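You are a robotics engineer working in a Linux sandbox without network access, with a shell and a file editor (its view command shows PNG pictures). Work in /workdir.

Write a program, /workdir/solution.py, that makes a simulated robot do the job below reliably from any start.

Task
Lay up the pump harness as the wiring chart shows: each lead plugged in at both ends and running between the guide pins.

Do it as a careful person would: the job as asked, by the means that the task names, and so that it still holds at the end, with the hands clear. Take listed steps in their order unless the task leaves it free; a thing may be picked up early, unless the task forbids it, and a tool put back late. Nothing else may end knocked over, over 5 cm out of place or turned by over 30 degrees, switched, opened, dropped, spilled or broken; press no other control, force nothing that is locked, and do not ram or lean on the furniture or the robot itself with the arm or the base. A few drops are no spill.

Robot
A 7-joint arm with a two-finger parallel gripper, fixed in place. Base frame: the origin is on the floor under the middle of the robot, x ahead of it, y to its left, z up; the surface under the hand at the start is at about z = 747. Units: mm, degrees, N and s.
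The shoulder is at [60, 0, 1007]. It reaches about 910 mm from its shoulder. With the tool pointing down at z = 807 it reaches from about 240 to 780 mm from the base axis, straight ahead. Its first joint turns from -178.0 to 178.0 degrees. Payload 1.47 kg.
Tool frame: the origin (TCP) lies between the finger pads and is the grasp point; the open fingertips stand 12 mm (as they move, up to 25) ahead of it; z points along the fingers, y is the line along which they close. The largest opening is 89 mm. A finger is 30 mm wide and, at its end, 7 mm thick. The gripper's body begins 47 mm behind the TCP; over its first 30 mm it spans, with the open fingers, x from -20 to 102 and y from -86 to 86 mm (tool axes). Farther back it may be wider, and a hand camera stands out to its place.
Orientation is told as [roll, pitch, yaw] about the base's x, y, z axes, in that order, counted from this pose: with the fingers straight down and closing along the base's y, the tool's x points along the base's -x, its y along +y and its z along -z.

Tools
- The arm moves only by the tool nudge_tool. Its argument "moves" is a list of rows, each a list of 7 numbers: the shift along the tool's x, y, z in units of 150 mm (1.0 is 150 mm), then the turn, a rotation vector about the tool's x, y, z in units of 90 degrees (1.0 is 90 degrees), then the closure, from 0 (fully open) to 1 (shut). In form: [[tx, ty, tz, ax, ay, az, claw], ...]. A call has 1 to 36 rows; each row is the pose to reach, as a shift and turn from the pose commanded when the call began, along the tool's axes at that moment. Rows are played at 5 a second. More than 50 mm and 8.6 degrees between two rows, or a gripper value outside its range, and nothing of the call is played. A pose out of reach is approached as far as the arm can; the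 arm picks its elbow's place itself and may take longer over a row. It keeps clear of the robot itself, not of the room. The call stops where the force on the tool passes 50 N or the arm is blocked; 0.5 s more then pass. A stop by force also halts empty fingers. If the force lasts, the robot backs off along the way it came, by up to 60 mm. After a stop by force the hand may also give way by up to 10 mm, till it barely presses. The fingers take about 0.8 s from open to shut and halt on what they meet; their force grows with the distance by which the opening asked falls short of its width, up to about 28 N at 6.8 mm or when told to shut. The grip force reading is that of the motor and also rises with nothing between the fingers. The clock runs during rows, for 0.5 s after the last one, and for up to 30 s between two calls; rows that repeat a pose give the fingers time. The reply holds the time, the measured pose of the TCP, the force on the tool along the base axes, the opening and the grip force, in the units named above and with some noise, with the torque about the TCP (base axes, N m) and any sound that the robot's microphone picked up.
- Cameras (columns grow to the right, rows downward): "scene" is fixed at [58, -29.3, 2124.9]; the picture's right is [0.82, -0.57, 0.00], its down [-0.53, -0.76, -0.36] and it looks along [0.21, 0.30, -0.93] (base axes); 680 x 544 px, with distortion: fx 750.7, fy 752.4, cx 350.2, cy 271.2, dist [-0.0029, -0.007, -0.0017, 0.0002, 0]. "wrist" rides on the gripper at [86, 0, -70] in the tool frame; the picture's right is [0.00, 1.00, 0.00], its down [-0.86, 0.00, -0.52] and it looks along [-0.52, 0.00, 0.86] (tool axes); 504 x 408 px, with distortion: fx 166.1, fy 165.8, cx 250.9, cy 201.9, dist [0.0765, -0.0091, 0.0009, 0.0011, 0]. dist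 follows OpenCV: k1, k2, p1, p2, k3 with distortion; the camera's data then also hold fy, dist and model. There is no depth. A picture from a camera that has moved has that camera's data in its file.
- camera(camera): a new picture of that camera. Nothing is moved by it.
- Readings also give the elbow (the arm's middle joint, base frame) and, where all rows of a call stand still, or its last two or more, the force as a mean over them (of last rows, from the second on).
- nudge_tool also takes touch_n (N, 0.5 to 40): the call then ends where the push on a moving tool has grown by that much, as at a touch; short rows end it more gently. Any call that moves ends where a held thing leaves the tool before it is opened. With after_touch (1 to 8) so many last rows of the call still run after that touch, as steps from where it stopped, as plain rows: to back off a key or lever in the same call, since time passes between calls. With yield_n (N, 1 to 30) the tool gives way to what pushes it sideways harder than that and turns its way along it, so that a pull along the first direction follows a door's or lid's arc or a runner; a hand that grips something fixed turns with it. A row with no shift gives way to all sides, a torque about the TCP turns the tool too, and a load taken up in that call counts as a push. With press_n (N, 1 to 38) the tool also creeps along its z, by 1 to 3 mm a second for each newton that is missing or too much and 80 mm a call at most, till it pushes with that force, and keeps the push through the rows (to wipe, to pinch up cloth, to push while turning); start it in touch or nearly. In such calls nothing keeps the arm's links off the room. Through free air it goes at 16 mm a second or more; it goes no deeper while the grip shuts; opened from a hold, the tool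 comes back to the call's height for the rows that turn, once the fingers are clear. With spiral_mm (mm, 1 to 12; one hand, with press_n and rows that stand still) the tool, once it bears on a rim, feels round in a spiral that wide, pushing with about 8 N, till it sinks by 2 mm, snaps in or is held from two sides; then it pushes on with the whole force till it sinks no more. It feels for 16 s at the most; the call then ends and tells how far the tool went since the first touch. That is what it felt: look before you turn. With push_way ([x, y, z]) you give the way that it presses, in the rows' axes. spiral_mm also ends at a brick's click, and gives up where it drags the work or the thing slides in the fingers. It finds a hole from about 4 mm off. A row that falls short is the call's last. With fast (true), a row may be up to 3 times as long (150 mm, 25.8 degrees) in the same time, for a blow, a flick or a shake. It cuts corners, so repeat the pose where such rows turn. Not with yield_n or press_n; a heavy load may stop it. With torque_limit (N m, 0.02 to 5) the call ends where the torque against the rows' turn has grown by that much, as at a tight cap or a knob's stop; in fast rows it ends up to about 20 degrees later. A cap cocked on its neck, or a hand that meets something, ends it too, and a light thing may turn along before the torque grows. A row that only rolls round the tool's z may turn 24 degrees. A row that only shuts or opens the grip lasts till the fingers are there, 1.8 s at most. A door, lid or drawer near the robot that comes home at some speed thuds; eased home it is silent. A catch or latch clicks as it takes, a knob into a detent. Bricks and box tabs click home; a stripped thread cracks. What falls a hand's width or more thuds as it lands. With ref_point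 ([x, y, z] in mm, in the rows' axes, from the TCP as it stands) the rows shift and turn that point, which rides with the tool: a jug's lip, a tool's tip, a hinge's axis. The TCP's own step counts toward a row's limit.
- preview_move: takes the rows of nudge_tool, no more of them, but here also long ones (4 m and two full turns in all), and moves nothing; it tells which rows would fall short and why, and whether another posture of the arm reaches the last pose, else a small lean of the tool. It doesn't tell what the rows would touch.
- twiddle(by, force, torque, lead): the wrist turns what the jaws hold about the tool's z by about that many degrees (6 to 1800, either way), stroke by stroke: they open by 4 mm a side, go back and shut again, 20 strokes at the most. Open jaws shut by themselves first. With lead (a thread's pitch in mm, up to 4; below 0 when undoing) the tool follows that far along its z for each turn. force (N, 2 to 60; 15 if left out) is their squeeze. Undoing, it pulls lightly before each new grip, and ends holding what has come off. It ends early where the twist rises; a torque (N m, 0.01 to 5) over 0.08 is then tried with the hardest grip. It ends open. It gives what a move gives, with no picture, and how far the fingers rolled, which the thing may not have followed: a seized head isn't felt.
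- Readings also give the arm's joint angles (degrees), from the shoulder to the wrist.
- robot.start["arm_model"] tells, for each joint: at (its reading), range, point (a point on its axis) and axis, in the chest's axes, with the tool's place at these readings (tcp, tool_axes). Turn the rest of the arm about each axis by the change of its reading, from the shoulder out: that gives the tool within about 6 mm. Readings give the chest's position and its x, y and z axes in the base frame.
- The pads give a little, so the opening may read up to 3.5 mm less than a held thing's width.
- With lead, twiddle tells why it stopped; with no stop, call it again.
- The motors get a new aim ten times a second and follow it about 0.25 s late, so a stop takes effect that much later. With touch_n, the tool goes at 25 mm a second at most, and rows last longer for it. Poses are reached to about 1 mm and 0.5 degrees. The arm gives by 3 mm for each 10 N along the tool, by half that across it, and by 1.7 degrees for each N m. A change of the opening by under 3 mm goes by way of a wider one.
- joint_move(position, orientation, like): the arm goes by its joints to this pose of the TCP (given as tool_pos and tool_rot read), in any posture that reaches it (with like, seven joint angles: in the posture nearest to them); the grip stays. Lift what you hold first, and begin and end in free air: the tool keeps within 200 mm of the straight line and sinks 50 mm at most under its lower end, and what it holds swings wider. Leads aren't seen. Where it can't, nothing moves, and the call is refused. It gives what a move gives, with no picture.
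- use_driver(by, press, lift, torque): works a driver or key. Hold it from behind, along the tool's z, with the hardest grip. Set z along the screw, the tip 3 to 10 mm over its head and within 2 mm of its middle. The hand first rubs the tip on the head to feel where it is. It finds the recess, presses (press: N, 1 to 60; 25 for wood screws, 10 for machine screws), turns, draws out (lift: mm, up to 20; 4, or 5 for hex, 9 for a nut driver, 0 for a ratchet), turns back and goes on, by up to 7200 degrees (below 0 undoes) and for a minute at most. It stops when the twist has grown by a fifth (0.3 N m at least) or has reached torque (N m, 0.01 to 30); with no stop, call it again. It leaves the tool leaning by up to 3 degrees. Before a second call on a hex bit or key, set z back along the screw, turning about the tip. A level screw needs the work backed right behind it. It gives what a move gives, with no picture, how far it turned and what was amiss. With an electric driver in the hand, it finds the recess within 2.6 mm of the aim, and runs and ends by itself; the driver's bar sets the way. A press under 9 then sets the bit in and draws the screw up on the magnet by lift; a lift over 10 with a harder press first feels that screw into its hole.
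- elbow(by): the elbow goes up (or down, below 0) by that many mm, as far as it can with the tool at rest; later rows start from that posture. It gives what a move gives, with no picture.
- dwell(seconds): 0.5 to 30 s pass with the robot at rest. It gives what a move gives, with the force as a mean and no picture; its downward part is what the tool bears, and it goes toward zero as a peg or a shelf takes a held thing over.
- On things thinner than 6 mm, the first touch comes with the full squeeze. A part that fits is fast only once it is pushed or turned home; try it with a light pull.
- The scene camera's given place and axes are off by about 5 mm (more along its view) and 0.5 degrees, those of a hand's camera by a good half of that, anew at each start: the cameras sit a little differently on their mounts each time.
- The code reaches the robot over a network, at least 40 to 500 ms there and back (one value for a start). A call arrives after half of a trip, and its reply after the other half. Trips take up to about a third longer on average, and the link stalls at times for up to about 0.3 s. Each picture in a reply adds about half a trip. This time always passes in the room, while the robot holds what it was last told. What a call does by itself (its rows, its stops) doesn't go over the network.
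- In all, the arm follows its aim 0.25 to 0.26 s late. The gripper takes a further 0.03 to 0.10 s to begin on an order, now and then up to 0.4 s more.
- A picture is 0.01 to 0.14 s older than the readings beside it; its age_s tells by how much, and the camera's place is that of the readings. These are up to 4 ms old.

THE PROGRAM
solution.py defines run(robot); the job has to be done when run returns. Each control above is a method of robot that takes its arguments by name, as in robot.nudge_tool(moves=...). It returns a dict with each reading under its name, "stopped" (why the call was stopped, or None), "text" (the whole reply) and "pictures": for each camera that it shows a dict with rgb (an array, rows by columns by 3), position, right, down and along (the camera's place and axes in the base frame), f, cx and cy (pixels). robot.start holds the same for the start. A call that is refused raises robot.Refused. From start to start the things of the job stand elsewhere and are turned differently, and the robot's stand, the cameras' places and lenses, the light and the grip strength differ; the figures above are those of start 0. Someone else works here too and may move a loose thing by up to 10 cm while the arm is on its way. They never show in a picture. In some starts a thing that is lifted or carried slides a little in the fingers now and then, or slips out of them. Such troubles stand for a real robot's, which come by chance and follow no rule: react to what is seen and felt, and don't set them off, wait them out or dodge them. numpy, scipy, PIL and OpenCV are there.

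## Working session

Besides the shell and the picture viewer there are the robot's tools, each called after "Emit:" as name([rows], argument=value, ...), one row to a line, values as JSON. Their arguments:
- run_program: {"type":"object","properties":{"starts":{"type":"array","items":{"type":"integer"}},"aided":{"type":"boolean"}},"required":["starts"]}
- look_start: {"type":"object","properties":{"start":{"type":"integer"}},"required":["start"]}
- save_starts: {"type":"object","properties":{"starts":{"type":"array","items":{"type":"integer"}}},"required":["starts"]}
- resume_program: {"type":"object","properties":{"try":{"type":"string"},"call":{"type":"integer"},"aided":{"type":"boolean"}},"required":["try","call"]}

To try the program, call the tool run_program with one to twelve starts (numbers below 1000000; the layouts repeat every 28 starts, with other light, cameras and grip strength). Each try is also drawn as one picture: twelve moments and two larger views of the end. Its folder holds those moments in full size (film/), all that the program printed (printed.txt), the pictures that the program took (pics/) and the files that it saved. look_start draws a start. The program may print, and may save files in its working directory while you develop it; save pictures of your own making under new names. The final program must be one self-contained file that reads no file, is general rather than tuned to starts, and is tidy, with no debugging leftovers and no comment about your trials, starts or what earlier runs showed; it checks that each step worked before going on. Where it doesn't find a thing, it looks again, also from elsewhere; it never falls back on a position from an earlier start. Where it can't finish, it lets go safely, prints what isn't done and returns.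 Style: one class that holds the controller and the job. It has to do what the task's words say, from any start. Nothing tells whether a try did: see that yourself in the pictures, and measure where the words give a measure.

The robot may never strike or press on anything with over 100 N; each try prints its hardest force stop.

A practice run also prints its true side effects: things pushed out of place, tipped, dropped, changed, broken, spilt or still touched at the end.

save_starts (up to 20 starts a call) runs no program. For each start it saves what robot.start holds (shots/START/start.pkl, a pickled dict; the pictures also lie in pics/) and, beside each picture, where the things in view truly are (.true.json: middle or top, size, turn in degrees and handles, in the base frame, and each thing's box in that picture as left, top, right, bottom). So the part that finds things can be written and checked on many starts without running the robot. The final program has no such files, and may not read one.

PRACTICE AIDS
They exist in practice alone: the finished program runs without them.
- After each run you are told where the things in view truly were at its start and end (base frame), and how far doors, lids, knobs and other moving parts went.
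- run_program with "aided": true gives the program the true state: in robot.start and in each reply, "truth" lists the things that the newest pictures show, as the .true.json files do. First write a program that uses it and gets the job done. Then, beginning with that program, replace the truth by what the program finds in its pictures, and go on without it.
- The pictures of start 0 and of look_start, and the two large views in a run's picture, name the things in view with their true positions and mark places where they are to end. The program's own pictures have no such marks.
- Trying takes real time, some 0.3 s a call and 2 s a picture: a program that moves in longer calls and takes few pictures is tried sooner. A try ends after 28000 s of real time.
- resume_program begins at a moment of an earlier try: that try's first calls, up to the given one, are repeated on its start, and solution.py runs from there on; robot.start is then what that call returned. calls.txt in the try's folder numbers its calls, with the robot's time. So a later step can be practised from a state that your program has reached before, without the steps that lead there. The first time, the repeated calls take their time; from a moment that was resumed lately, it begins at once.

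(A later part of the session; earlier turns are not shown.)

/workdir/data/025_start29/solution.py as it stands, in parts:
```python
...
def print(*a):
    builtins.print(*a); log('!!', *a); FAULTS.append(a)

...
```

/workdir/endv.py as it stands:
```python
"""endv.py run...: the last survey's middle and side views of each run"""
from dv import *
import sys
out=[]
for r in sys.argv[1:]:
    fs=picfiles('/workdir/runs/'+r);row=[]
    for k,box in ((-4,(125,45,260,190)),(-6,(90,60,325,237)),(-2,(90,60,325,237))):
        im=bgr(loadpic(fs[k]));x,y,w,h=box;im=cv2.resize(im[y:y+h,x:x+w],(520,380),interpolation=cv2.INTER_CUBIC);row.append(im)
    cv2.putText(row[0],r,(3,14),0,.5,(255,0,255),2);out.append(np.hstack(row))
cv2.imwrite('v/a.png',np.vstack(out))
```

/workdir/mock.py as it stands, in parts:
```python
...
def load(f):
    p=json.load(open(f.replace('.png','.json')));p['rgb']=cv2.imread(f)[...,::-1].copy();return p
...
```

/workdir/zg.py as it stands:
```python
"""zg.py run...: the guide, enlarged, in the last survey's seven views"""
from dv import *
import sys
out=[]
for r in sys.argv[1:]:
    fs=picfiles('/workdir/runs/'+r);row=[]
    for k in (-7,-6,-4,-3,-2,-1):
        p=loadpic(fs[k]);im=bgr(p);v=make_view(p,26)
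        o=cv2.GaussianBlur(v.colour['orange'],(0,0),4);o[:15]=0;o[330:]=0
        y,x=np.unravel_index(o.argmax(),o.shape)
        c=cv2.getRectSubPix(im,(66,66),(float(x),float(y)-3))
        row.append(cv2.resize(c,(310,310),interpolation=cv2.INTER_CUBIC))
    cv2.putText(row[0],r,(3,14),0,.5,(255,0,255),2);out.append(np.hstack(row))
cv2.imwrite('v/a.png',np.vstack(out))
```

Emit:
run_program(starts=[201,205,207,208,211,213,214,219,220,222])

```text
start 201: the program ran to its end; ended at 1416 s after 798 calls; force stops 0; side effects: none; picture: runs/043_start201/film.png
truly, at the start (base frame, mm): red harness lead middle [282.0, 645.0, 743.0]; red harness plug middle [167.0, 576.0, 746.0], turned -49.0 degrees; red harness plug middle [196.0, 543.0, 746.0], turned -49.0 degrees; blue harness lead middle [618.0, 231.0, 742.0]; blue harness plug middle [532.0, 128.0, 746.0], turned -26.0 degrees; blue harness plug middle [571.0, 109.0, 746.0], turned -26.0 degrees; yellow harness lead middle [649.0, 127.0, 743.0]; yellow harness plug middle [573.0, 17.0, 746.0], turned -25.0 degrees; yellow harness plug middle [613.0, -1.0, 746.0], turned -25.0 degrees; green harness lead middle [123.0, 675.0, 743.0]; green harness plug middle [13.0, 600.0, 746.0], turned -46.0 degrees; green harness plug middle [43.0, 568.0, 746.0], turned -46.0 degrees; black harness lead middle [249.0, 497.0, 743.0]; black harness plug middle [142.0, 422.0, 746.0], turned -53.0 degrees; black harness plug middle [169.0, 387.0, 746.0], turned -53.0 degrees
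truly, at the end (base frame, mm): red harness lead middle [408.0, 350.0, 818.0]; red harness plug middle [475.0, 214.0, 785.0], turned 40.0 degrees; blue harness lead middle [447.0, 368.0, 806.0]; blue harness plug middle [338.0, 458.0, 785.0], turned -129.0 degrees; blue harness plug middle [556.0, 294.0, 785.0], turned 80.0 degrees; yellow harness lead middle [398.0, 315.0, 818.0]; yellow harness plug middle [311.0, 432.0, 785.0], turned -128.0 degrees; yellow harness plug middle [448.0, 187.0, 785.0], turned 129.0 degrees; green harness lead middle [409.0, 341.0, 824.0]; green harness plug middle [284.0, 405.0, 785.0], turned -84.0 degrees; green harness plug middle [529.0, 267.0, 785.0], turned 40.0 degrees; black harness lead middle [382.0, 327.0, 805.0]; black harness plug middle [257.0, 378.0, 785.0], turned -174.0 degrees; black harness plug middle [502.0, 240.0, 785.0], turned 41.0 degrees
5 of 5 leads are plugged in and run between the guide pins

start 205: the program ran to its end; ended at 1575 s after 882 calls; force stops 0; side effects: none; picture: runs/043_start205/film.png
truly, at the start (base frame, mm): red harness lead middle [565.0, 405.0, 743.0]; red harness plug middle [447.0, 457.0, 746.0], turned -95.0 degrees; red harness plug middle [427.0, 410.0, 746.0], turned -105.0 degrees; blue harness lead middle [430.0, -220.0, 743.0]; blue harness plug middle [305.0, -173.0, 746.0], turned -101.0 degrees; blue harness plug middle [297.0, -216.0, 746.0], turned -101.0 degrees; yellow harness lead middle [554.0, -395.0, 743.0]; yellow harness plug middle [431.0, -342.0, 746.0], turned -104.0 degrees; yellow harness plug middle [421.0, -384.0, 746.0], turned -104.0 degrees; green harness lead middle [526.0, 473.0, 743.0]; green harness plug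 middle [385.0, 494.0, 746.0], turned -98.0 degrees; green harness plug middle [407.0, 435.0, 746.0], turned -86.0 degrees; black harness lead middle [488.0, 270.0, 743.0]; black harness plug middle [360.0, 309.0, 746.0], turned -97.0 degrees; black harness plug middle [355.0, 265.0, 746.0], turned -97.0 degrees
truly, at the end (base frame, mm): red harness lead middle [490.0, 53.0, 827.0]; red harness plug middle [551.0, 186.0, 785.0], turned -172.0 degrees; red harness plug middle [437.0, -85.0, 785.0], turned -5.0 degrees; blue harness lead middle [522.0, 46.0, 811.0]; blue harness plug middle [513.0, 186.0, 785.0], turned -176.0 degrees; blue harness plug middle [551.0, -85.0, 785.0], turned 39.0 degrees; yellow harness lead middle [454.0, 44.0, 821.0]; yellow harness plug middle [475.0, 185.0, 785.0], turned -172.0 degrees; yellow harness plug middle [399.0, -85.0, 785.0], turned 49.0 degrees; green harness lead middle [487.0, 51.0, 823.0]; green harness plug middle [437.0, 185.0, 785.0], turned -129.0 degrees; green harness plug middle [513.0, -85.0, 785.0], turned -5.0 degrees; black harness lead middle [467.0, 53.0, 816.0]; black harness plug middle [399.0, 185.0, 785.0], turned 95.0 degrees; black harness plug middle [475.0, -85.0, 785.0], turned -5.0 degrees
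5 of 5 leads are plugged in and run between the guide pins

start 207: the program ran to its end; ended at 1514 s after 813 calls; force stops 0; side effects: none; picture: runs/043_start207/film.png
truly, at the start (base frame, mm): red harness lead middle [585.0, 430.0, 743.0]; red harness plug middle [453.0, 402.0, 746.0], turned -68.0 degrees; red harness plug middle [471.0, 360.0, 746.0], turned -70.0 degrees; blue harness lead middle [574.0, -170.0, 743.0]; blue harness plug middle [441.0, -173.0, 746.0], turned -80.0 degrees; blue harness plug middle [448.0, -216.0, 746.0], turned -74.0 degrees; yellow harness lead middle [491.0, -252.0, 743.0]; yellow harness plug middle [359.0, -273.0, 746.0], turned -71.0 degrees; yellow harness plug middle [374.0, -315.0, 746.0], turned -71.0 degrees; green harness lead middle [590.0, 536.0, 743.0]; green harness plug middle [459.0, 508.0, 746.0], turned -69.0 degrees; green harness plug middle [475.0, 467.0, 746.0], turned -69.0 degrees; black harness lead middle [454.0, 345.0, 743.0]; black harness plug middle [320.0, 335.0, 746.0], turned -76.0 degrees; black harness plug middle [331.0, 292.0, 746.0], turned -76.0 degrees
truly, at the end (base frame, mm): red harness lead middle [483.0, 57.0, 821.0]; red harness plug middle [551.0, 185.0, 785.0], turned 140.0 degrees; red harness plug middle [437.0, -85.0, 785.0], turned -5.0 degrees; blue harness lead middle [525.0, 52.0, 809.0]; blue harness plug middle [513.0, 185.0, 785.0], turned -173.0 degrees; blue harness plug middle [551.0, -85.0, 785.0], turned 42.0 degrees; yellow harness lead middle [453.0, 39.0, 816.0]; yellow harness plug middle [475.0, 185.0, 785.0], turned -176.0 degrees; yellow harness plug middle [399.0, -85.0, 785.0], turned 39.0 degrees; green harness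 lead middle [487.0, 56.0, 823.0]; green harness plug middle [437.0, 185.0, 785.0], turned -128.0 degrees; green harness plug middle [513.0, -85.0, 785.0], turned -5.0 degrees; black harness lead middle [461.0, 55.0, 817.0]; black harness plug middle [399.0, 185.0, 785.0], turned 95.0 degrees; black harness plug middle [475.0, -85.0, 785.0], turned -5.0 degrees
5 of 5 leads are plugged in and run between the guide pins

start 208: the program ran to its end; ended at 2137 s after 983 calls; force stops 0; side effects: none; picture: runs/043_start208/film.png
truly, at the start (base frame, mm): red harness lead middle [512.0, 408.0, 744.0]; red harness plug middle [373.0, 440.0, 746.0], turned -97.0 degrees; red harness plug middle [388.0, 396.0, 746.0], turned -99.0 degrees; blue harness lead middle [407.0, -150.0, 742.0]; blue harness plug middle [304.0, -61.0, 746.0], turned -103.0 degrees; blue harness plug middle [294.0, -104.0, 746.0], turned -103.0 degrees; yellow harness lead middle [512.0, -158.0, 743.0]; yellow harness plug middle [387.0, -103.0, 746.0], turned -96.0 degrees; yellow harness plug middle [383.0, -147.0, 746.0], turned -96.0 degrees; green harness lead middle [445.0, 519.0, 743.0]; green harness plug middle [316.0, 554.0, 746.0], turned -96.0 degrees; green harness plug middle [311.0, 510.0, 746.0], turned -96.0 degrees; black harness lead middle [435.0, 360.0, 743.0]; black harness plug middle [307.0, 389.0, 746.0], turned -94.0 degrees; black harness plug middle [300.0, 345.0, 746.0], turned -92.0 degrees; wiring chart middle [759.0, 14.0, 873.0], turned -107.0 degrees
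truly, at the end (base frame, mm): red harness lead middle [476.0, 124.0, 811.0]; red harness plug middle [437.0, -35.0, 785.0], turned -4.0 degrees; red harness plug middle [551.0, 235.0, 785.0], turned 148.0 degrees; blue harness lead middle [526.0, 93.0, 814.0]; blue harness plug middle [513.0, 235.0, 785.0], turned -169.0 degrees; blue harness plug middle [551.0, -35.0, 785.0], turned -6.0 degrees; yellow harness lead middle [446.0, 88.0, 790.0]; yellow harness plug middle [475.0, 235.0, 785.0], turned -175.0 degrees; yellow harness plug middle [399.0, -35.0, 785.0], turned 84.0 degrees; green harness lead middle [484.0, 102.0, 827.0]; green harness plug middle [437.0, 236.0, 785.0], turned -128.0 degrees; green harness plug middle [513.0, -35.0, 785.0], turned -5.0 degrees; black harness lead middle [462.0, 114.0, 796.0]; black harness plug middle [399.0, 235.0, 785.0], turned -129.0 degrees; black harness plug middle [475.0, -35.0, 785.0], turned -5.0 degrees
red: the fingers met something beside the plug
red: the arm was stopped (the held thing left the tool; the commanded pose is now the measured one)
5 of 5 leads are plugged in and run between the guide pins

start 211: the program ran to its end; ended at 1681 s after 871 calls; force stops 0; side effects: none; picture: runs/043_start211/film.png
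truly, at the start (base frame, mm): red harness lead middle [489.0, 428.0, 743.0]; red harness plug middle [355.0, 436.0, 746.0], turned -84.0 degrees; red harness plug middle [360.0, 392.0, 746.0], turned -84.0 degrees; blue harness lead middle [426.0, -178.0, 743.0]; blue harness plug middle [320.0, -96.0, 746.0], turned -118.0 degrees; blue harness plug middle [300.0, -135.0, 746.0], turned -118.0 degrees; yellow harness lead middle [485.0, -283.0, 744.0]; yellow harness plug middle [359.0, -238.0, 746.0], turned 69.0 degrees; yellow harness plug middle [360.0, -274.0, 747.0], turned 91.0 degrees; green harness lead middle [492.0, 560.0, 743.0]; green harness plug middle [358.0, 550.0, 746.0], turned -76.0 degrees; green harness plug middle [369.0, 508.0, 746.0], turned -76.0 degrees; black harness lead middle [569.0, 360.0, 743.0]; black harness plug middle [436.0, 368.0, 746.0], turned -84.0 degrees; black harness plug middle [440.0, 325.0, 746.0], turned -84.0 degrees
truly, at the end (base frame, mm): red harness lead middle [501.0, 107.0, 816.0]; red harness plug middle [551.0, 236.0, 785.0], turned 148.0 degrees; red harness plug middle [437.0, -35.0, 785.0], turned -6.0 degrees; blue harness lead middle [525.0, 98.0, 808.0]; blue harness plug middle [513.0, 235.0, 785.0], turned -170.0 degrees; blue harness plug middle [551.0, -35.0, 785.0], turned 41.0 degrees; yellow harness lead middle [445.0, 93.0, 817.0]; yellow harness plug middle [475.0, 235.0, 785.0], turned 6.0 degrees; yellow harness plug middle [399.0, -35.0, 785.0], turned 130.0 degrees; green harness lead middle [487.0, 112.0, 824.0]; green harness plug middle [437.0, 235.0, 785.0], turned -131.0 degrees; green harness plug middle [513.0, -35.0, 785.0], turned -3.0 degrees; black harness lead middle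 [452.0, 104.0, 799.0]; black harness plug middle [399.0, 235.0, 785.0], turned 95.0 degrees; black harness plug middle [475.0, -34.0, 785.0], turned -4.0 degrees
5 of 5 leads are plugged in and run between the guide pins

start 213: the program ran to its end; ended at 1446 s after 807 calls; force stops 0; side effects: none; picture: runs/043_start213/film.png
truly, at the start (base frame, mm): red harness lead middle [591.0, 246.0, 744.0]; red harness plug middle [457.0, 289.0, 746.0], turned -95.0 degrees; red harness plug middle [470.0, 245.0, 746.0], turned -114.0 degrees; blue harness lead middle [445.0, -257.0, 743.0]; blue harness plug middle [309.0, -271.0, 746.0], turned -57.0 degrees; blue harness plug middle [333.0, -308.0, 746.0], turned -57.0 degrees; yellow harness lead middle [584.0, -413.0, 743.0]; yellow harness plug middle [452.0, -400.0, 746.0], turned -86.0 degrees; yellow harness plug middle [455.0, -444.0, 746.0], turned -86.0 degrees; green harness lead middle [469.0, 405.0, 743.0]; green harness plug middle [336.0, 389.0, 746.0], turned -73.0 degrees; green harness plug middle [349.0, 347.0, 746.0], turned -73.0 degrees; black harness lead middle [485.0, 202.0, 743.0]; black harness plug middle [352.0, 193.0, 746.0], turned -77.0 degrees; black harness plug middle [362.0, 149.0, 746.0], turned -76.0 degrees
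truly, at the end (base frame, mm): red harness lead middle [493.0, -39.0, 816.0]; red harness plug middle [551.0, 86.0, 785.0], turned 140.0 degrees; red harness plug middle [437.0, -185.0, 785.0], turned -5.0 degrees; blue harness lead middle [504.0, -54.0, 816.0]; blue harness plug middle [551.0, -185.0, 785.0], turned -46.0 degrees; blue harness plug middle [513.0, 85.0, 785.0], turned -175.0 degrees; yellow harness lead middle [465.0, -62.0, 821.0]; yellow harness plug middle [475.0, 86.0, 785.0], turned -176.0 degrees; yellow harness plug middle [399.0, -185.0, 785.0], turned -50.0 degrees; green harness lead middle [483.0, -50.0, 825.0]; green harness plug middle [437.0, 85.0, 785.0], turned -145.0 degrees; green harness plug middle [513.0, -185.0, 785.0], turned -3.0 degrees; black harness lead middle [464.0, -40.0, 816.0]; black harness plug middle [399.0, 85.0, 785.0], turned 142.0 degrees; black harness plug middle [475.0, -185.0, 785.0], turned -5.0 degrees
5 of 5 leads are plugged in and run between the guide pins

start 214: the program ran to its end; ended at 1795 s after 800 calls; force stops 0; side effects: none; picture: runs/043_start214/film.png
truly, at the start (base frame, mm): red harness lead middle [107.0, 542.0, 744.0]; red harness plug middle [-24.0, 529.0, 746.0], turned -75.0 degrees; red harness plug middle [-12.0, 487.0, 746.0], turned -75.0 degrees; blue harness lead middle [579.0, 294.0, 743.0]; blue harness plug middle [483.0, 213.0, 746.0], turned -38.0 degrees; blue harness plug middle [517.0, 186.0, 746.0], turned -38.0 degrees; yellow harness lead middle [529.0, 223.0, 743.0]; yellow harness plug middle [467.0, 105.0, 746.0], turned -18.0 degrees; yellow harness plug middle [509.0, 91.0, 746.0], turned -18.0 degrees; green harness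 lead middle [135.0, 749.0, 743.0]; green harness plug middle [3.0, 731.0, 746.0], turned -73.0 degrees; green harness plug middle [16.0, 689.0, 746.0], turned -73.0 degrees; black harness lead middle [174.0, 632.0, 743.0]; black harness plug middle [73.0, 544.0, 746.0], turned -39.0 degrees; black harness plug middle [107.0, 517.0, 746.0], turned -39.0 degrees
truly, at the end (base frame, mm): red harness lead middle [364.0, 425.0, 806.0]; red harness plug middle [294.0, 556.0, 785.0], turned -161.0 degrees; red harness plug middle [404.0, 284.0, 785.0], turned 38.0 degrees; blue harness lead middle [359.0, 401.0, 814.0]; blue harness plug middle [485.0, 365.0, 785.0], turned 103.0 degrees; blue harness plug middle [267.0, 529.0, 785.0], turned -119.0 degrees; yellow harness lead middle [338.0, 391.0, 824.0]; yellow harness plug middle [240.0, 502.0, 785.0], turned -125.0 degrees; yellow harness plug middle [377.0, 257.0, 785.0], turned -30.0 degrees; green harness lead middle [334.0, 408.0, 819.0]; green harness plug middle [214.0, 475.0, 785.0], turned 139.0 degrees; green harness plug middle [459.0, 338.0, 785.0], turned 40.0 degrees; black harness lead middle [319.0, 398.0, 816.0]; black harness plug middle [187.0, 448.0, 785.0], turned 140.0 degrees; black harness plug middle [431.0, 311.0, 785.0], turned 38.0 degrees
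5 of 5 leads are plugged in and run between the guide pins

start 219: the program ran to its end; ended at 1745 s after 847 calls; force stops 0; side effects: none; picture: runs/043_start219/film.png
truly, at the start (base frame, mm): red harness lead middle [456.0, 383.0, 744.0]; red harness plug middle [322.0, 391.0, 746.0], turned -85.0 degrees; red harness plug middle [327.0, 349.0, 746.0], turned -86.0 degrees; blue harness lead middle [499.0, -261.0, 743.0]; blue harness plug middle [375.0, -208.0, 746.0], turned -98.0 degrees; blue harness plug middle [367.0, -255.0, 746.0], turned -107.0 degrees; yellow harness lead middle [534.0, -282.0, 744.0]; yellow harness plug middle [401.0, -325.0, 746.0], turned -66.0 degrees; yellow harness plug middle [434.0, -360.0, 746.0], turned -66.0 degrees; green harness lead middle [374.0, 526.0, 743.0]; green harness plug middle [241.0, 512.0, 746.0], turned -74.0 degrees; green harness plug middle [253.0, 470.0, 746.0], turned -74.0 degrees; black harness lead middle [431.0, 339.0, 743.0]; black harness plug middle [299.0, 298.0, 746.0], turned -66.0 degrees; black harness plug middle [330.0, 262.0, 746.0], turned -72.0 degrees; wiring chart middle [710.0, 62.0, 873.0], turned -106.0 degrees
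truly, at the end (base frame, mm): red harness lead middle [461.0, 44.0, 806.0]; red harness plug middle [501.0, 185.0, 785.0], turned 144.0 degrees; red harness plug middle [387.0, -85.0, 785.0], turned -9.0 degrees; blue harness lead middle [468.0, 43.0, 817.0]; blue harness plug middle [463.0, 185.0, 785.0], turned -175.0 degrees; blue harness plug middle [501.0, -85.0, 785.0], turned 40.0 degrees; yellow harness lead middle [417.0, 37.0, 821.0]; yellow harness plug middle [425.0, 185.0, 785.0], turned -175.0 degrees; yellow harness plug middle [349.0, -85.0, 785.0], turned -50.0 degrees; green harness lead middle [437.0, 53.0, 830.0]; green harness plug middle [387.0, 185.0, 785.0], turned -129.0 degrees; green harness plug middle [463.0, -85.0, 785.0], turned -4.0 degrees; black harness lead middle [423.0, 56.0, 799.0]; black harness plug middle [349.0, 185.0, 785.0], turned 141.0 degrees; black harness plug middle [425.0, -85.0, 785.0], turned -5.0 degrees; wiring chart middle [717.0, 61.0, 873.0], turned -106.0 degrees
the fingers did not close on the cable alone
5 of 5 leads are plugged in and run between the guide pins

start 220: the program ran to its end; ended at 1462 s after 841 calls; force stops 0; side effects: none; picture: runs/043_start220/film.png
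truly, at the start (base frame, mm): red harness lead middle [549.0, 331.0, 744.0]; red harness plug middle [421.0, 323.0, 746.0], turned -78.0 degrees; red harness plug middle [420.0, 284.0, 746.0], turned -74.0 degrees; blue harness lead middle [410.0, -210.0, 743.0]; blue harness plug middle [293.0, -143.0, 746.0], turned -85.0 degrees; blue harness plug middle [296.0, -187.0, 746.0], turned -85.0 degrees; yellow harness lead middle [569.0, -415.0, 743.0]; yellow harness plug middle [473.0, -322.0, 746.0], turned -125.0 degrees; yellow harness plug middle [448.0, -358.0, 746.0], turned -125.0 degrees; green harness lead middle [526.0, 398.0, 743.0]; green harness plug middle [418.0, 473.0, 746.0], turned -112.0 degrees; green harness plug middle [397.0, 435.0, 746.0], turned -112.0 degrees; black harness lead middle [481.0, 236.0, 743.0]; black harness plug middle [351.0, 267.0, 746.0], turned -94.0 degrees; black harness plug middle [348.0, 223.0, 746.0], turned -94.0 degrees; wiring chart middle [756.0, -31.0, 873.0], turned -109.0 degrees
truly, at the end (base frame, mm): red harness lead middle [483.0, 6.0, 818.0]; red harness plug middle [437.0, -135.0, 785.0], turned -6.0 degrees; red harness plug middle [551.0, 135.0, 785.0], turned -131.0 degrees; blue harness lead middle [491.0, -14.0, 790.0]; blue harness plug middle [513.0, 135.0, 785.0], turned -174.0 degrees; blue harness plug middle [551.0, -135.0, 785.0], turned 143.0 degrees; yellow harness lead middle [458.0, -5.0, 816.0]; yellow harness plug middle [475.0, 135.0, 785.0], turned -173.0 degrees; yellow harness plug middle [399.0, -135.0, 785.0], turned 85.0 degrees; green harness lead middle [480.0, 8.0, 818.0]; green harness plug middle [437.0, 135.0, 785.0], turned -131.0 degrees; green harness plug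 middle [513.0, -135.0, 785.0], turned -5.0 degrees; black harness lead middle [466.0, 11.0, 823.0]; black harness plug middle [399.0, 135.0, 785.0], turned -130.0 degrees; black harness plug middle [475.0, -135.0, 785.0], turned -5.0 degrees
5 of 5 leads are plugged in and run between the guide pins

start 222: the program ran to its end; ended at 1608 s after 827 calls; force stops 0; side effects: none; picture: runs/043_start222/film.png
truly, at the start (base frame, mm): red harness lead middle [188.0, 683.0, 758.0]; red harness plug middle [68.0, 637.0, 746.0], turned -59.0 degrees; red harness plug middle [91.0, 599.0, 746.0], turned -59.0 degrees; blue harness lead middle [399.0, 187.0, 743.0]; blue harness plug middle [277.0, 202.0, 746.0], turned -31.0 degrees; blue harness plug middle [314.0, 179.0, 746.0], turned -31.0 degrees; yellow harness lead middle [598.0, 210.0, 743.0]; yellow harness plug middle [505.0, 115.0, 746.0], turned -35.0 degrees; yellow harness plug middle [541.0, 90.0, 746.0], turned -35.0 degrees; green harness lead middle [90.0, 606.0, 743.0]; green harness plug middle [-32.0, 550.0, 746.0], turned -56.0 degrees; green harness plug middle [-7.0, 514.0, 746.0], turned -56.0 degrees; black harness lead middle [136.0, 566.0, 743.0]; black harness plug middle [27.0, 483.0, 746.0], turned -27.0 degrees; black harness plug middle [66.0, 463.0, 746.0], turned -27.0 degrees; wiring chart middle [426.0, 655.0, 873.0], turned -46.0 degrees
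truly, at the end (base frame, mm): red harness lead middle [338.0, 419.0, 811.0]; red harness plug middle [404.0, 284.0, 785.0], turned 40.0 degrees; red harness plug middle [294.0, 556.0, 785.0], turned -158.0 degrees; blue harness lead middle [364.0, 430.0, 805.0]; blue harness plug middle [485.0, 365.0, 785.0], turned -4.0 degrees; blue harness plug middle [268.0, 529.0, 785.0], turned -116.0 degrees; yellow harness lead middle [342.0, 394.0, 818.0]; yellow harness plug middle [241.0, 502.0, 785.0], turned -121.0 degrees; yellow harness plug middle [377.0, 258.0, 785.0], turned -8.0 degrees; green harness lead middle [339.0, 427.0, 814.0]; green harness plug middle [214.0, 475.0, 785.0], turned -148.0 degrees; green harness plug middle [458.0, 338.0, 785.0], turned 41.0 degrees; black harness lead middle [329.0, 402.0, 815.0]; black harness plug middle [187.0, 448.0, 785.0], turned 143.0 degrees; black harness plug middle [431.0, 311.0, 785.0], turned 40.0 degrees
red: the fingers met something beside the plug
5 of 5 leads are plugged in and run between the guide pins
```

```bash
cd /workdir; cmp solution.py final_v2.py; R=$(ls runs | grep '^043_'); python3 endv.py $(echo "$R" | head -5); cp v/a.png v/b.png; python3 endv.py $(echo "$R" | tail -5)
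```

```text
(no output)
```

View /workdir/v/b.png

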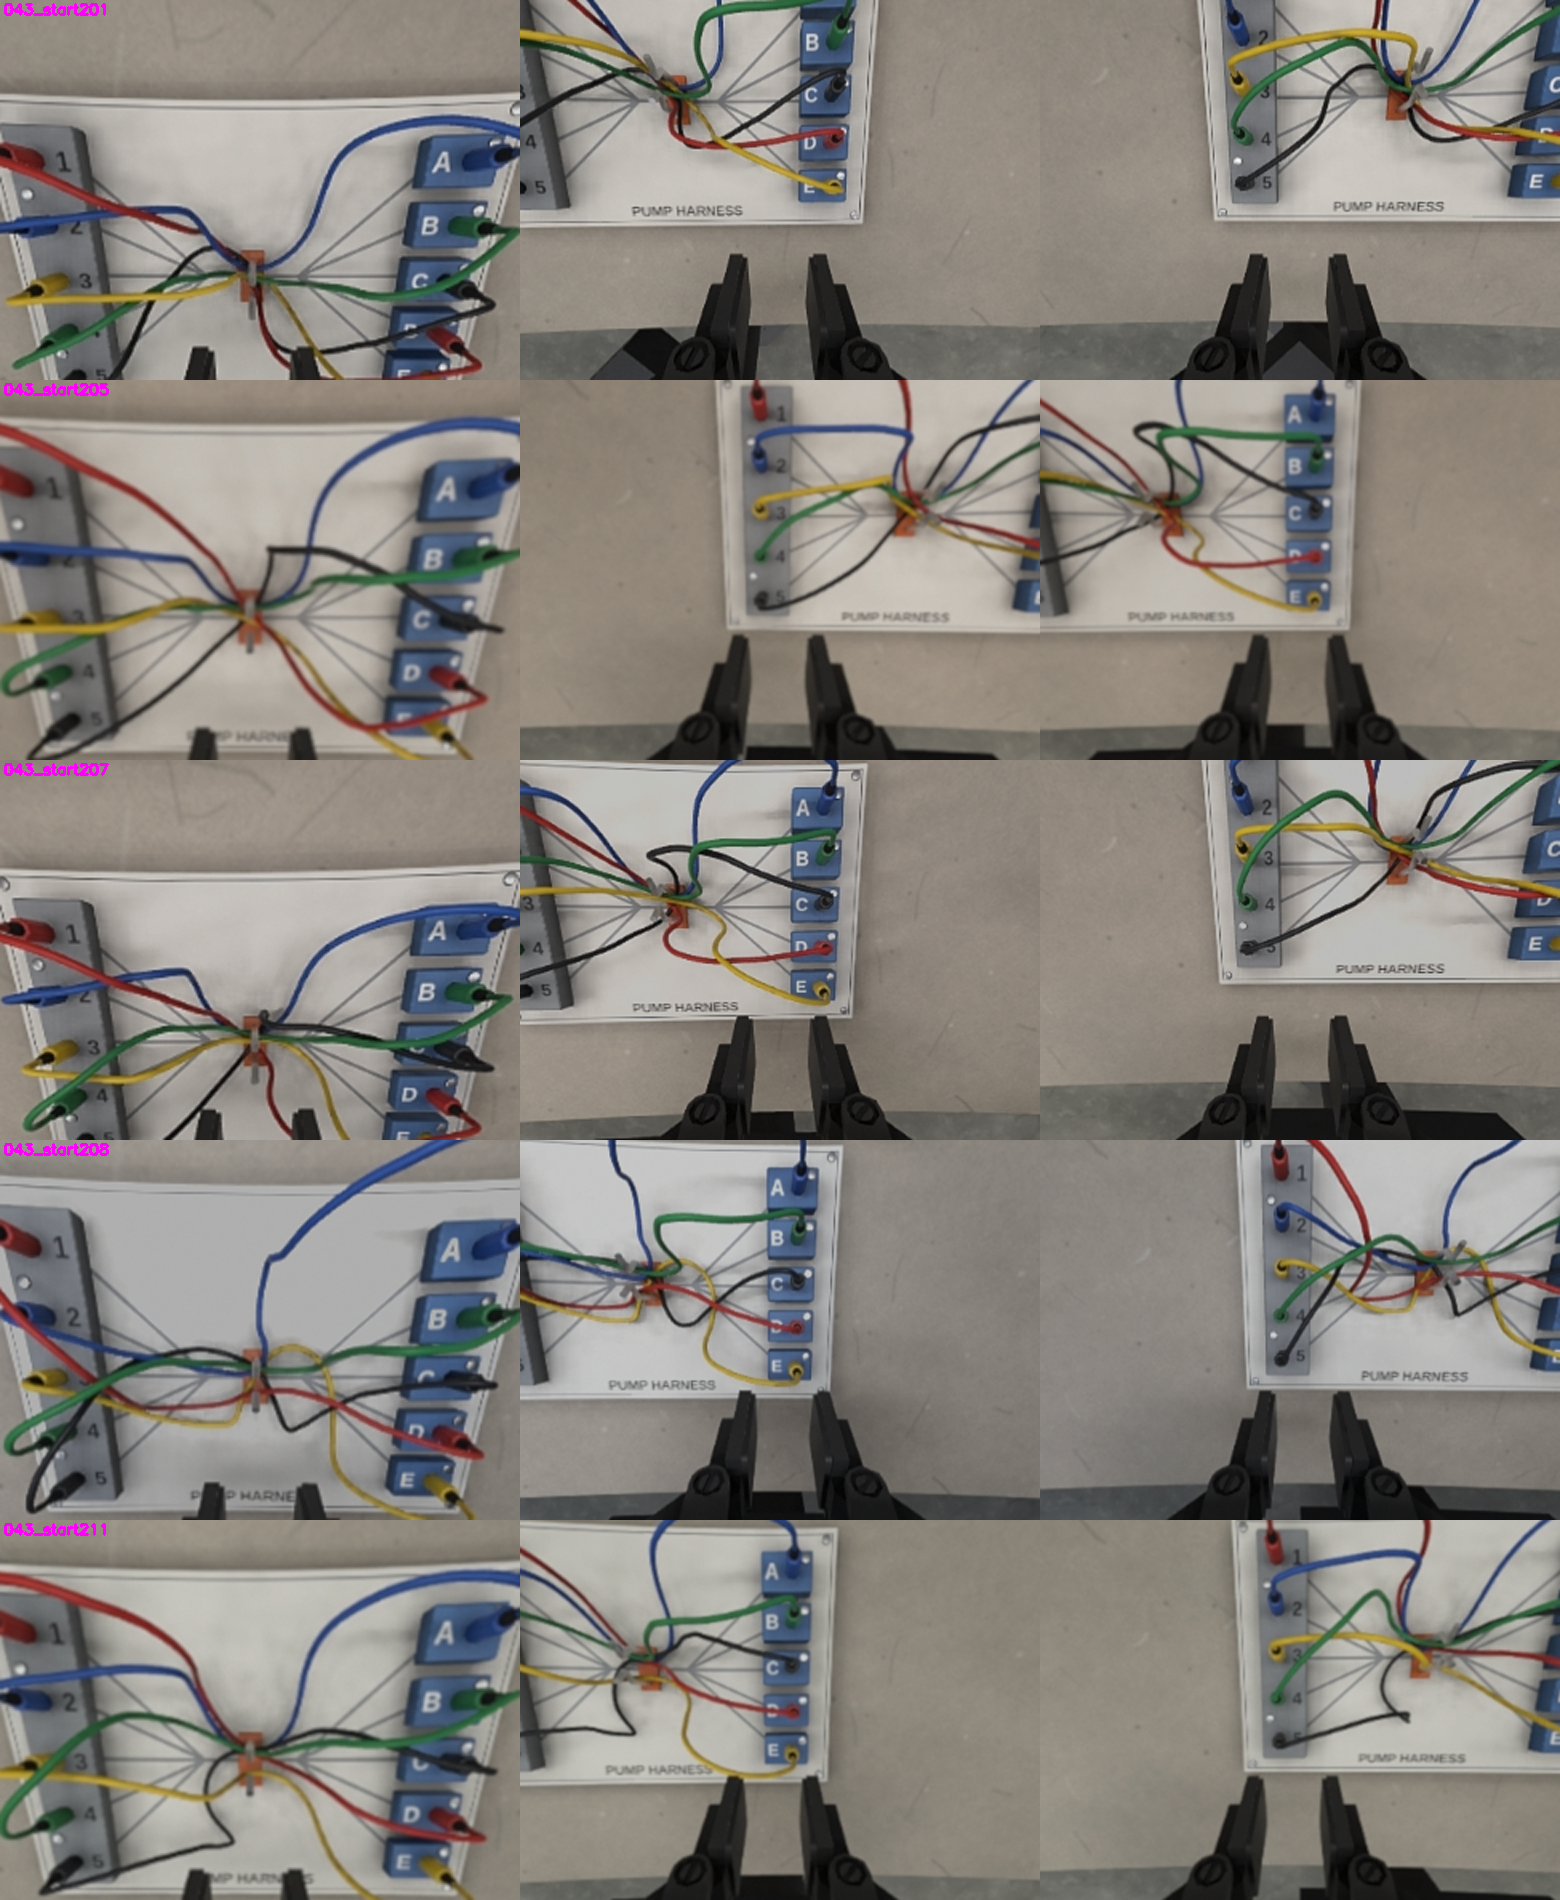

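View /workdir/v/a.png

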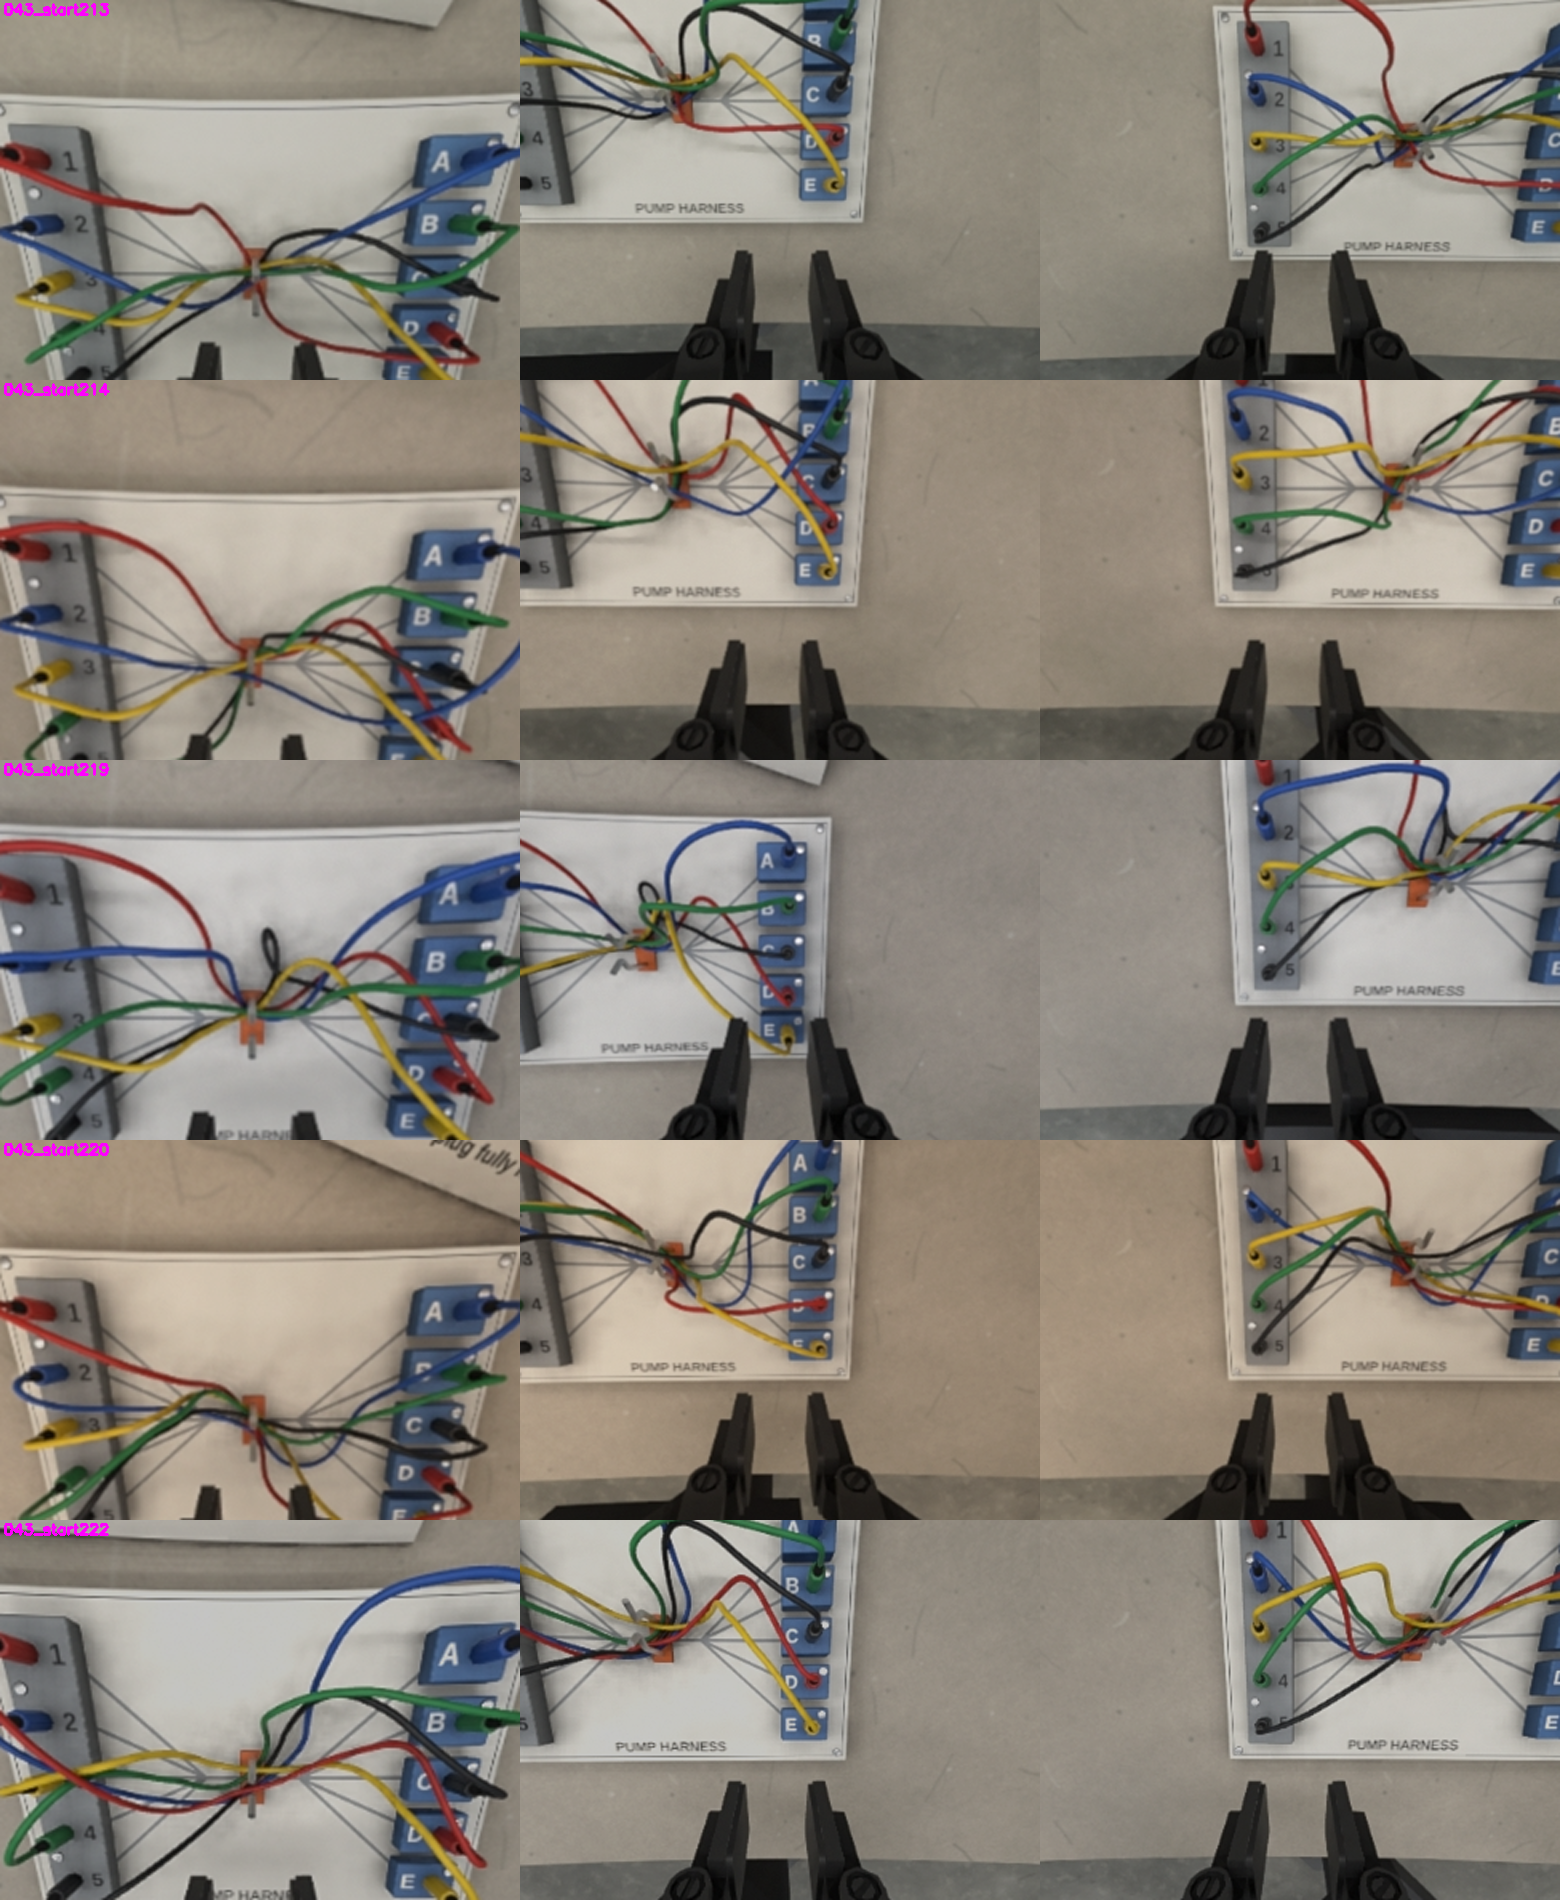

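```bash
cd /workdir; python3 zg.py 043_start208 043_start211 043_start214 043_start220; grep -h -o -A6 '"wiring chart"' shots/10/pics/*.true.json shots/10/*.true.json 2>/dev/null | head -2; python3 - <<'EOF'
import glob, json
for n in (10,):
    for f in glob.glob('/workdir/shots/%d/**/*.true.json'%n, recursive=True):
        d=json.load(open(f)); d=d if isinstance(d,list) else next(v for v in d.values() if isinstance(v,list))
        print(n,[(t.get('centre'),t.get('yaw')) for t in d if isinstance(t,dict) and 'chart' in t.get('name','')])
EOF
cmp solution.py runs/043_start222/solution.py && echo same; grep -c -E 'debug|open\(|pickle' solution.py
```

```text
10 []
10 []
same
0
```

View /workdir/v/a.png

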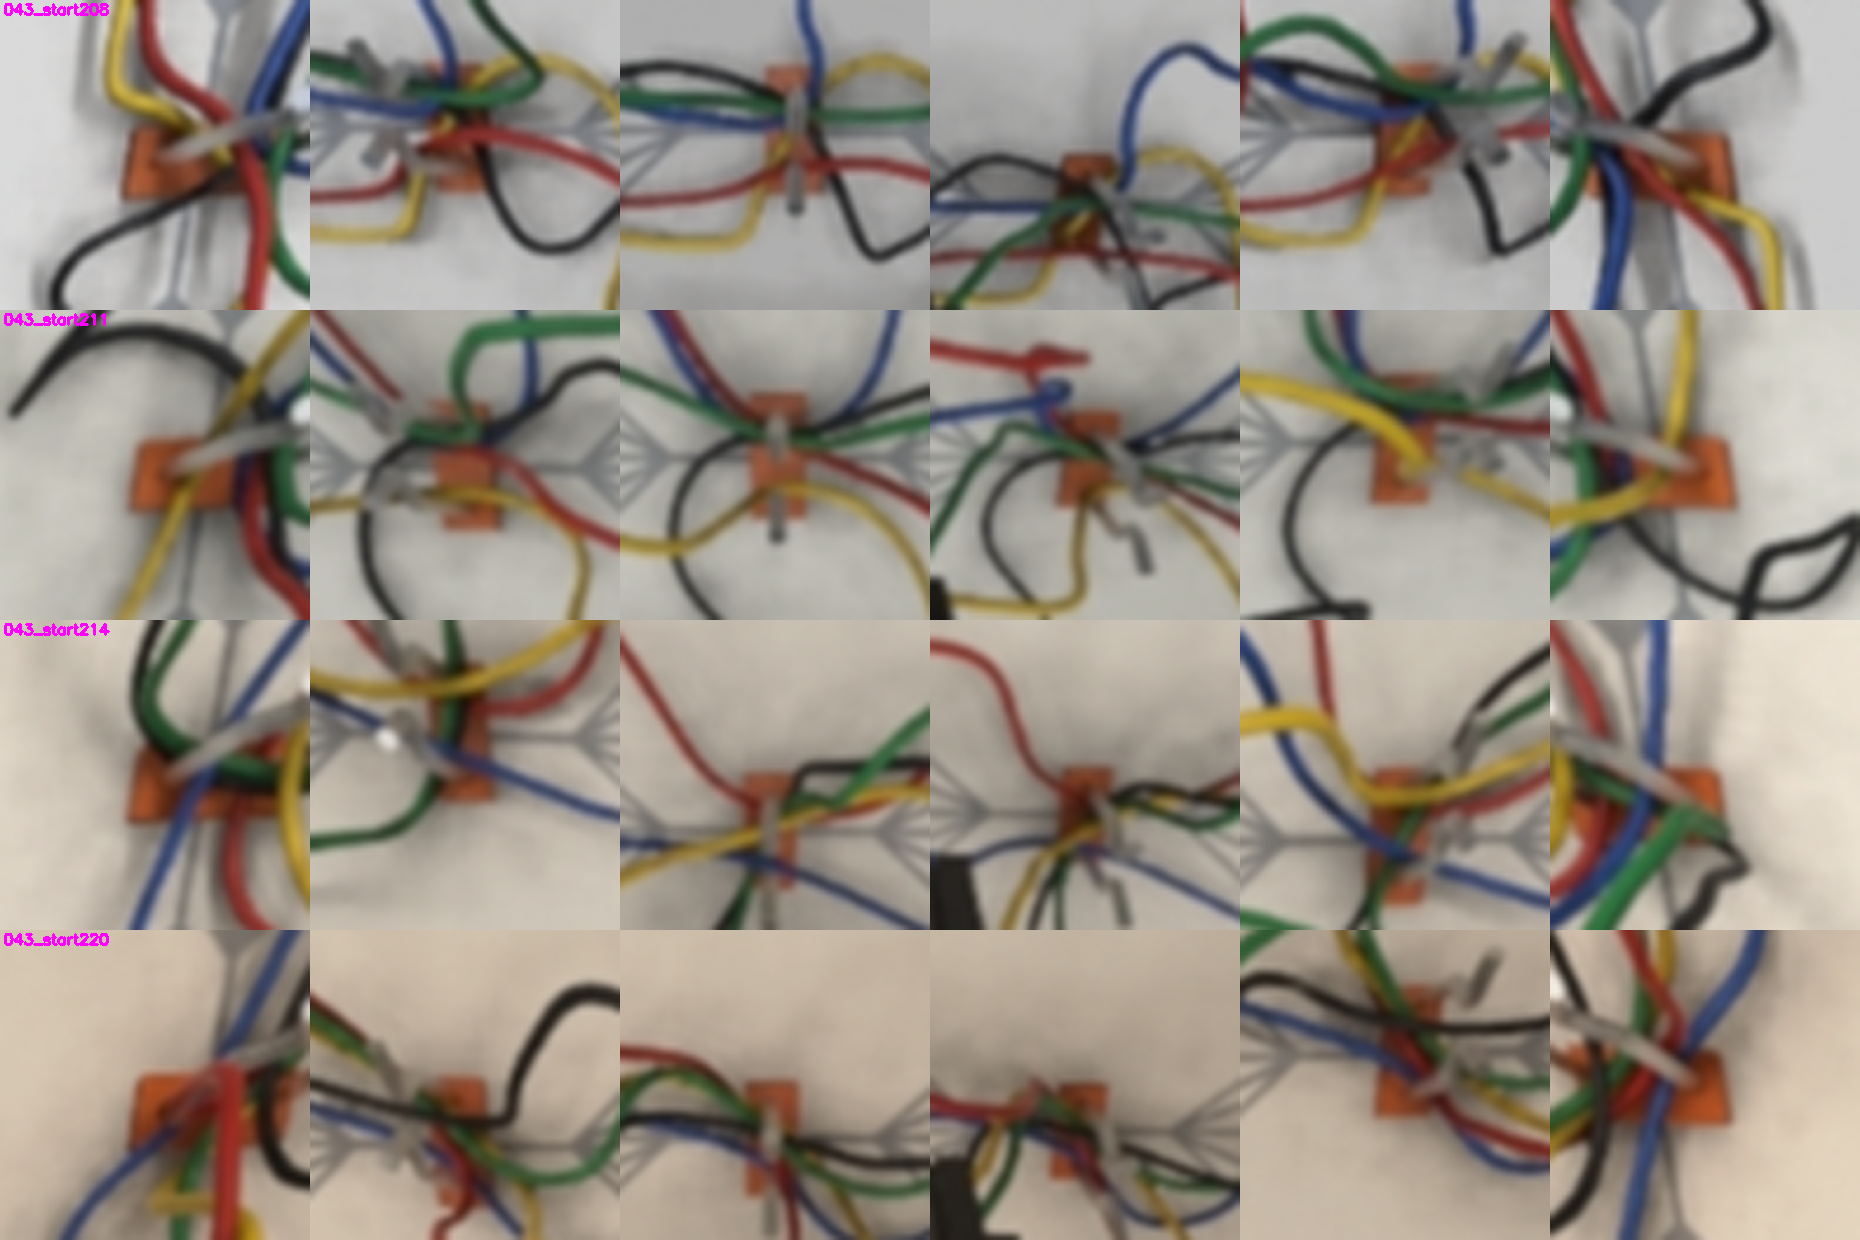

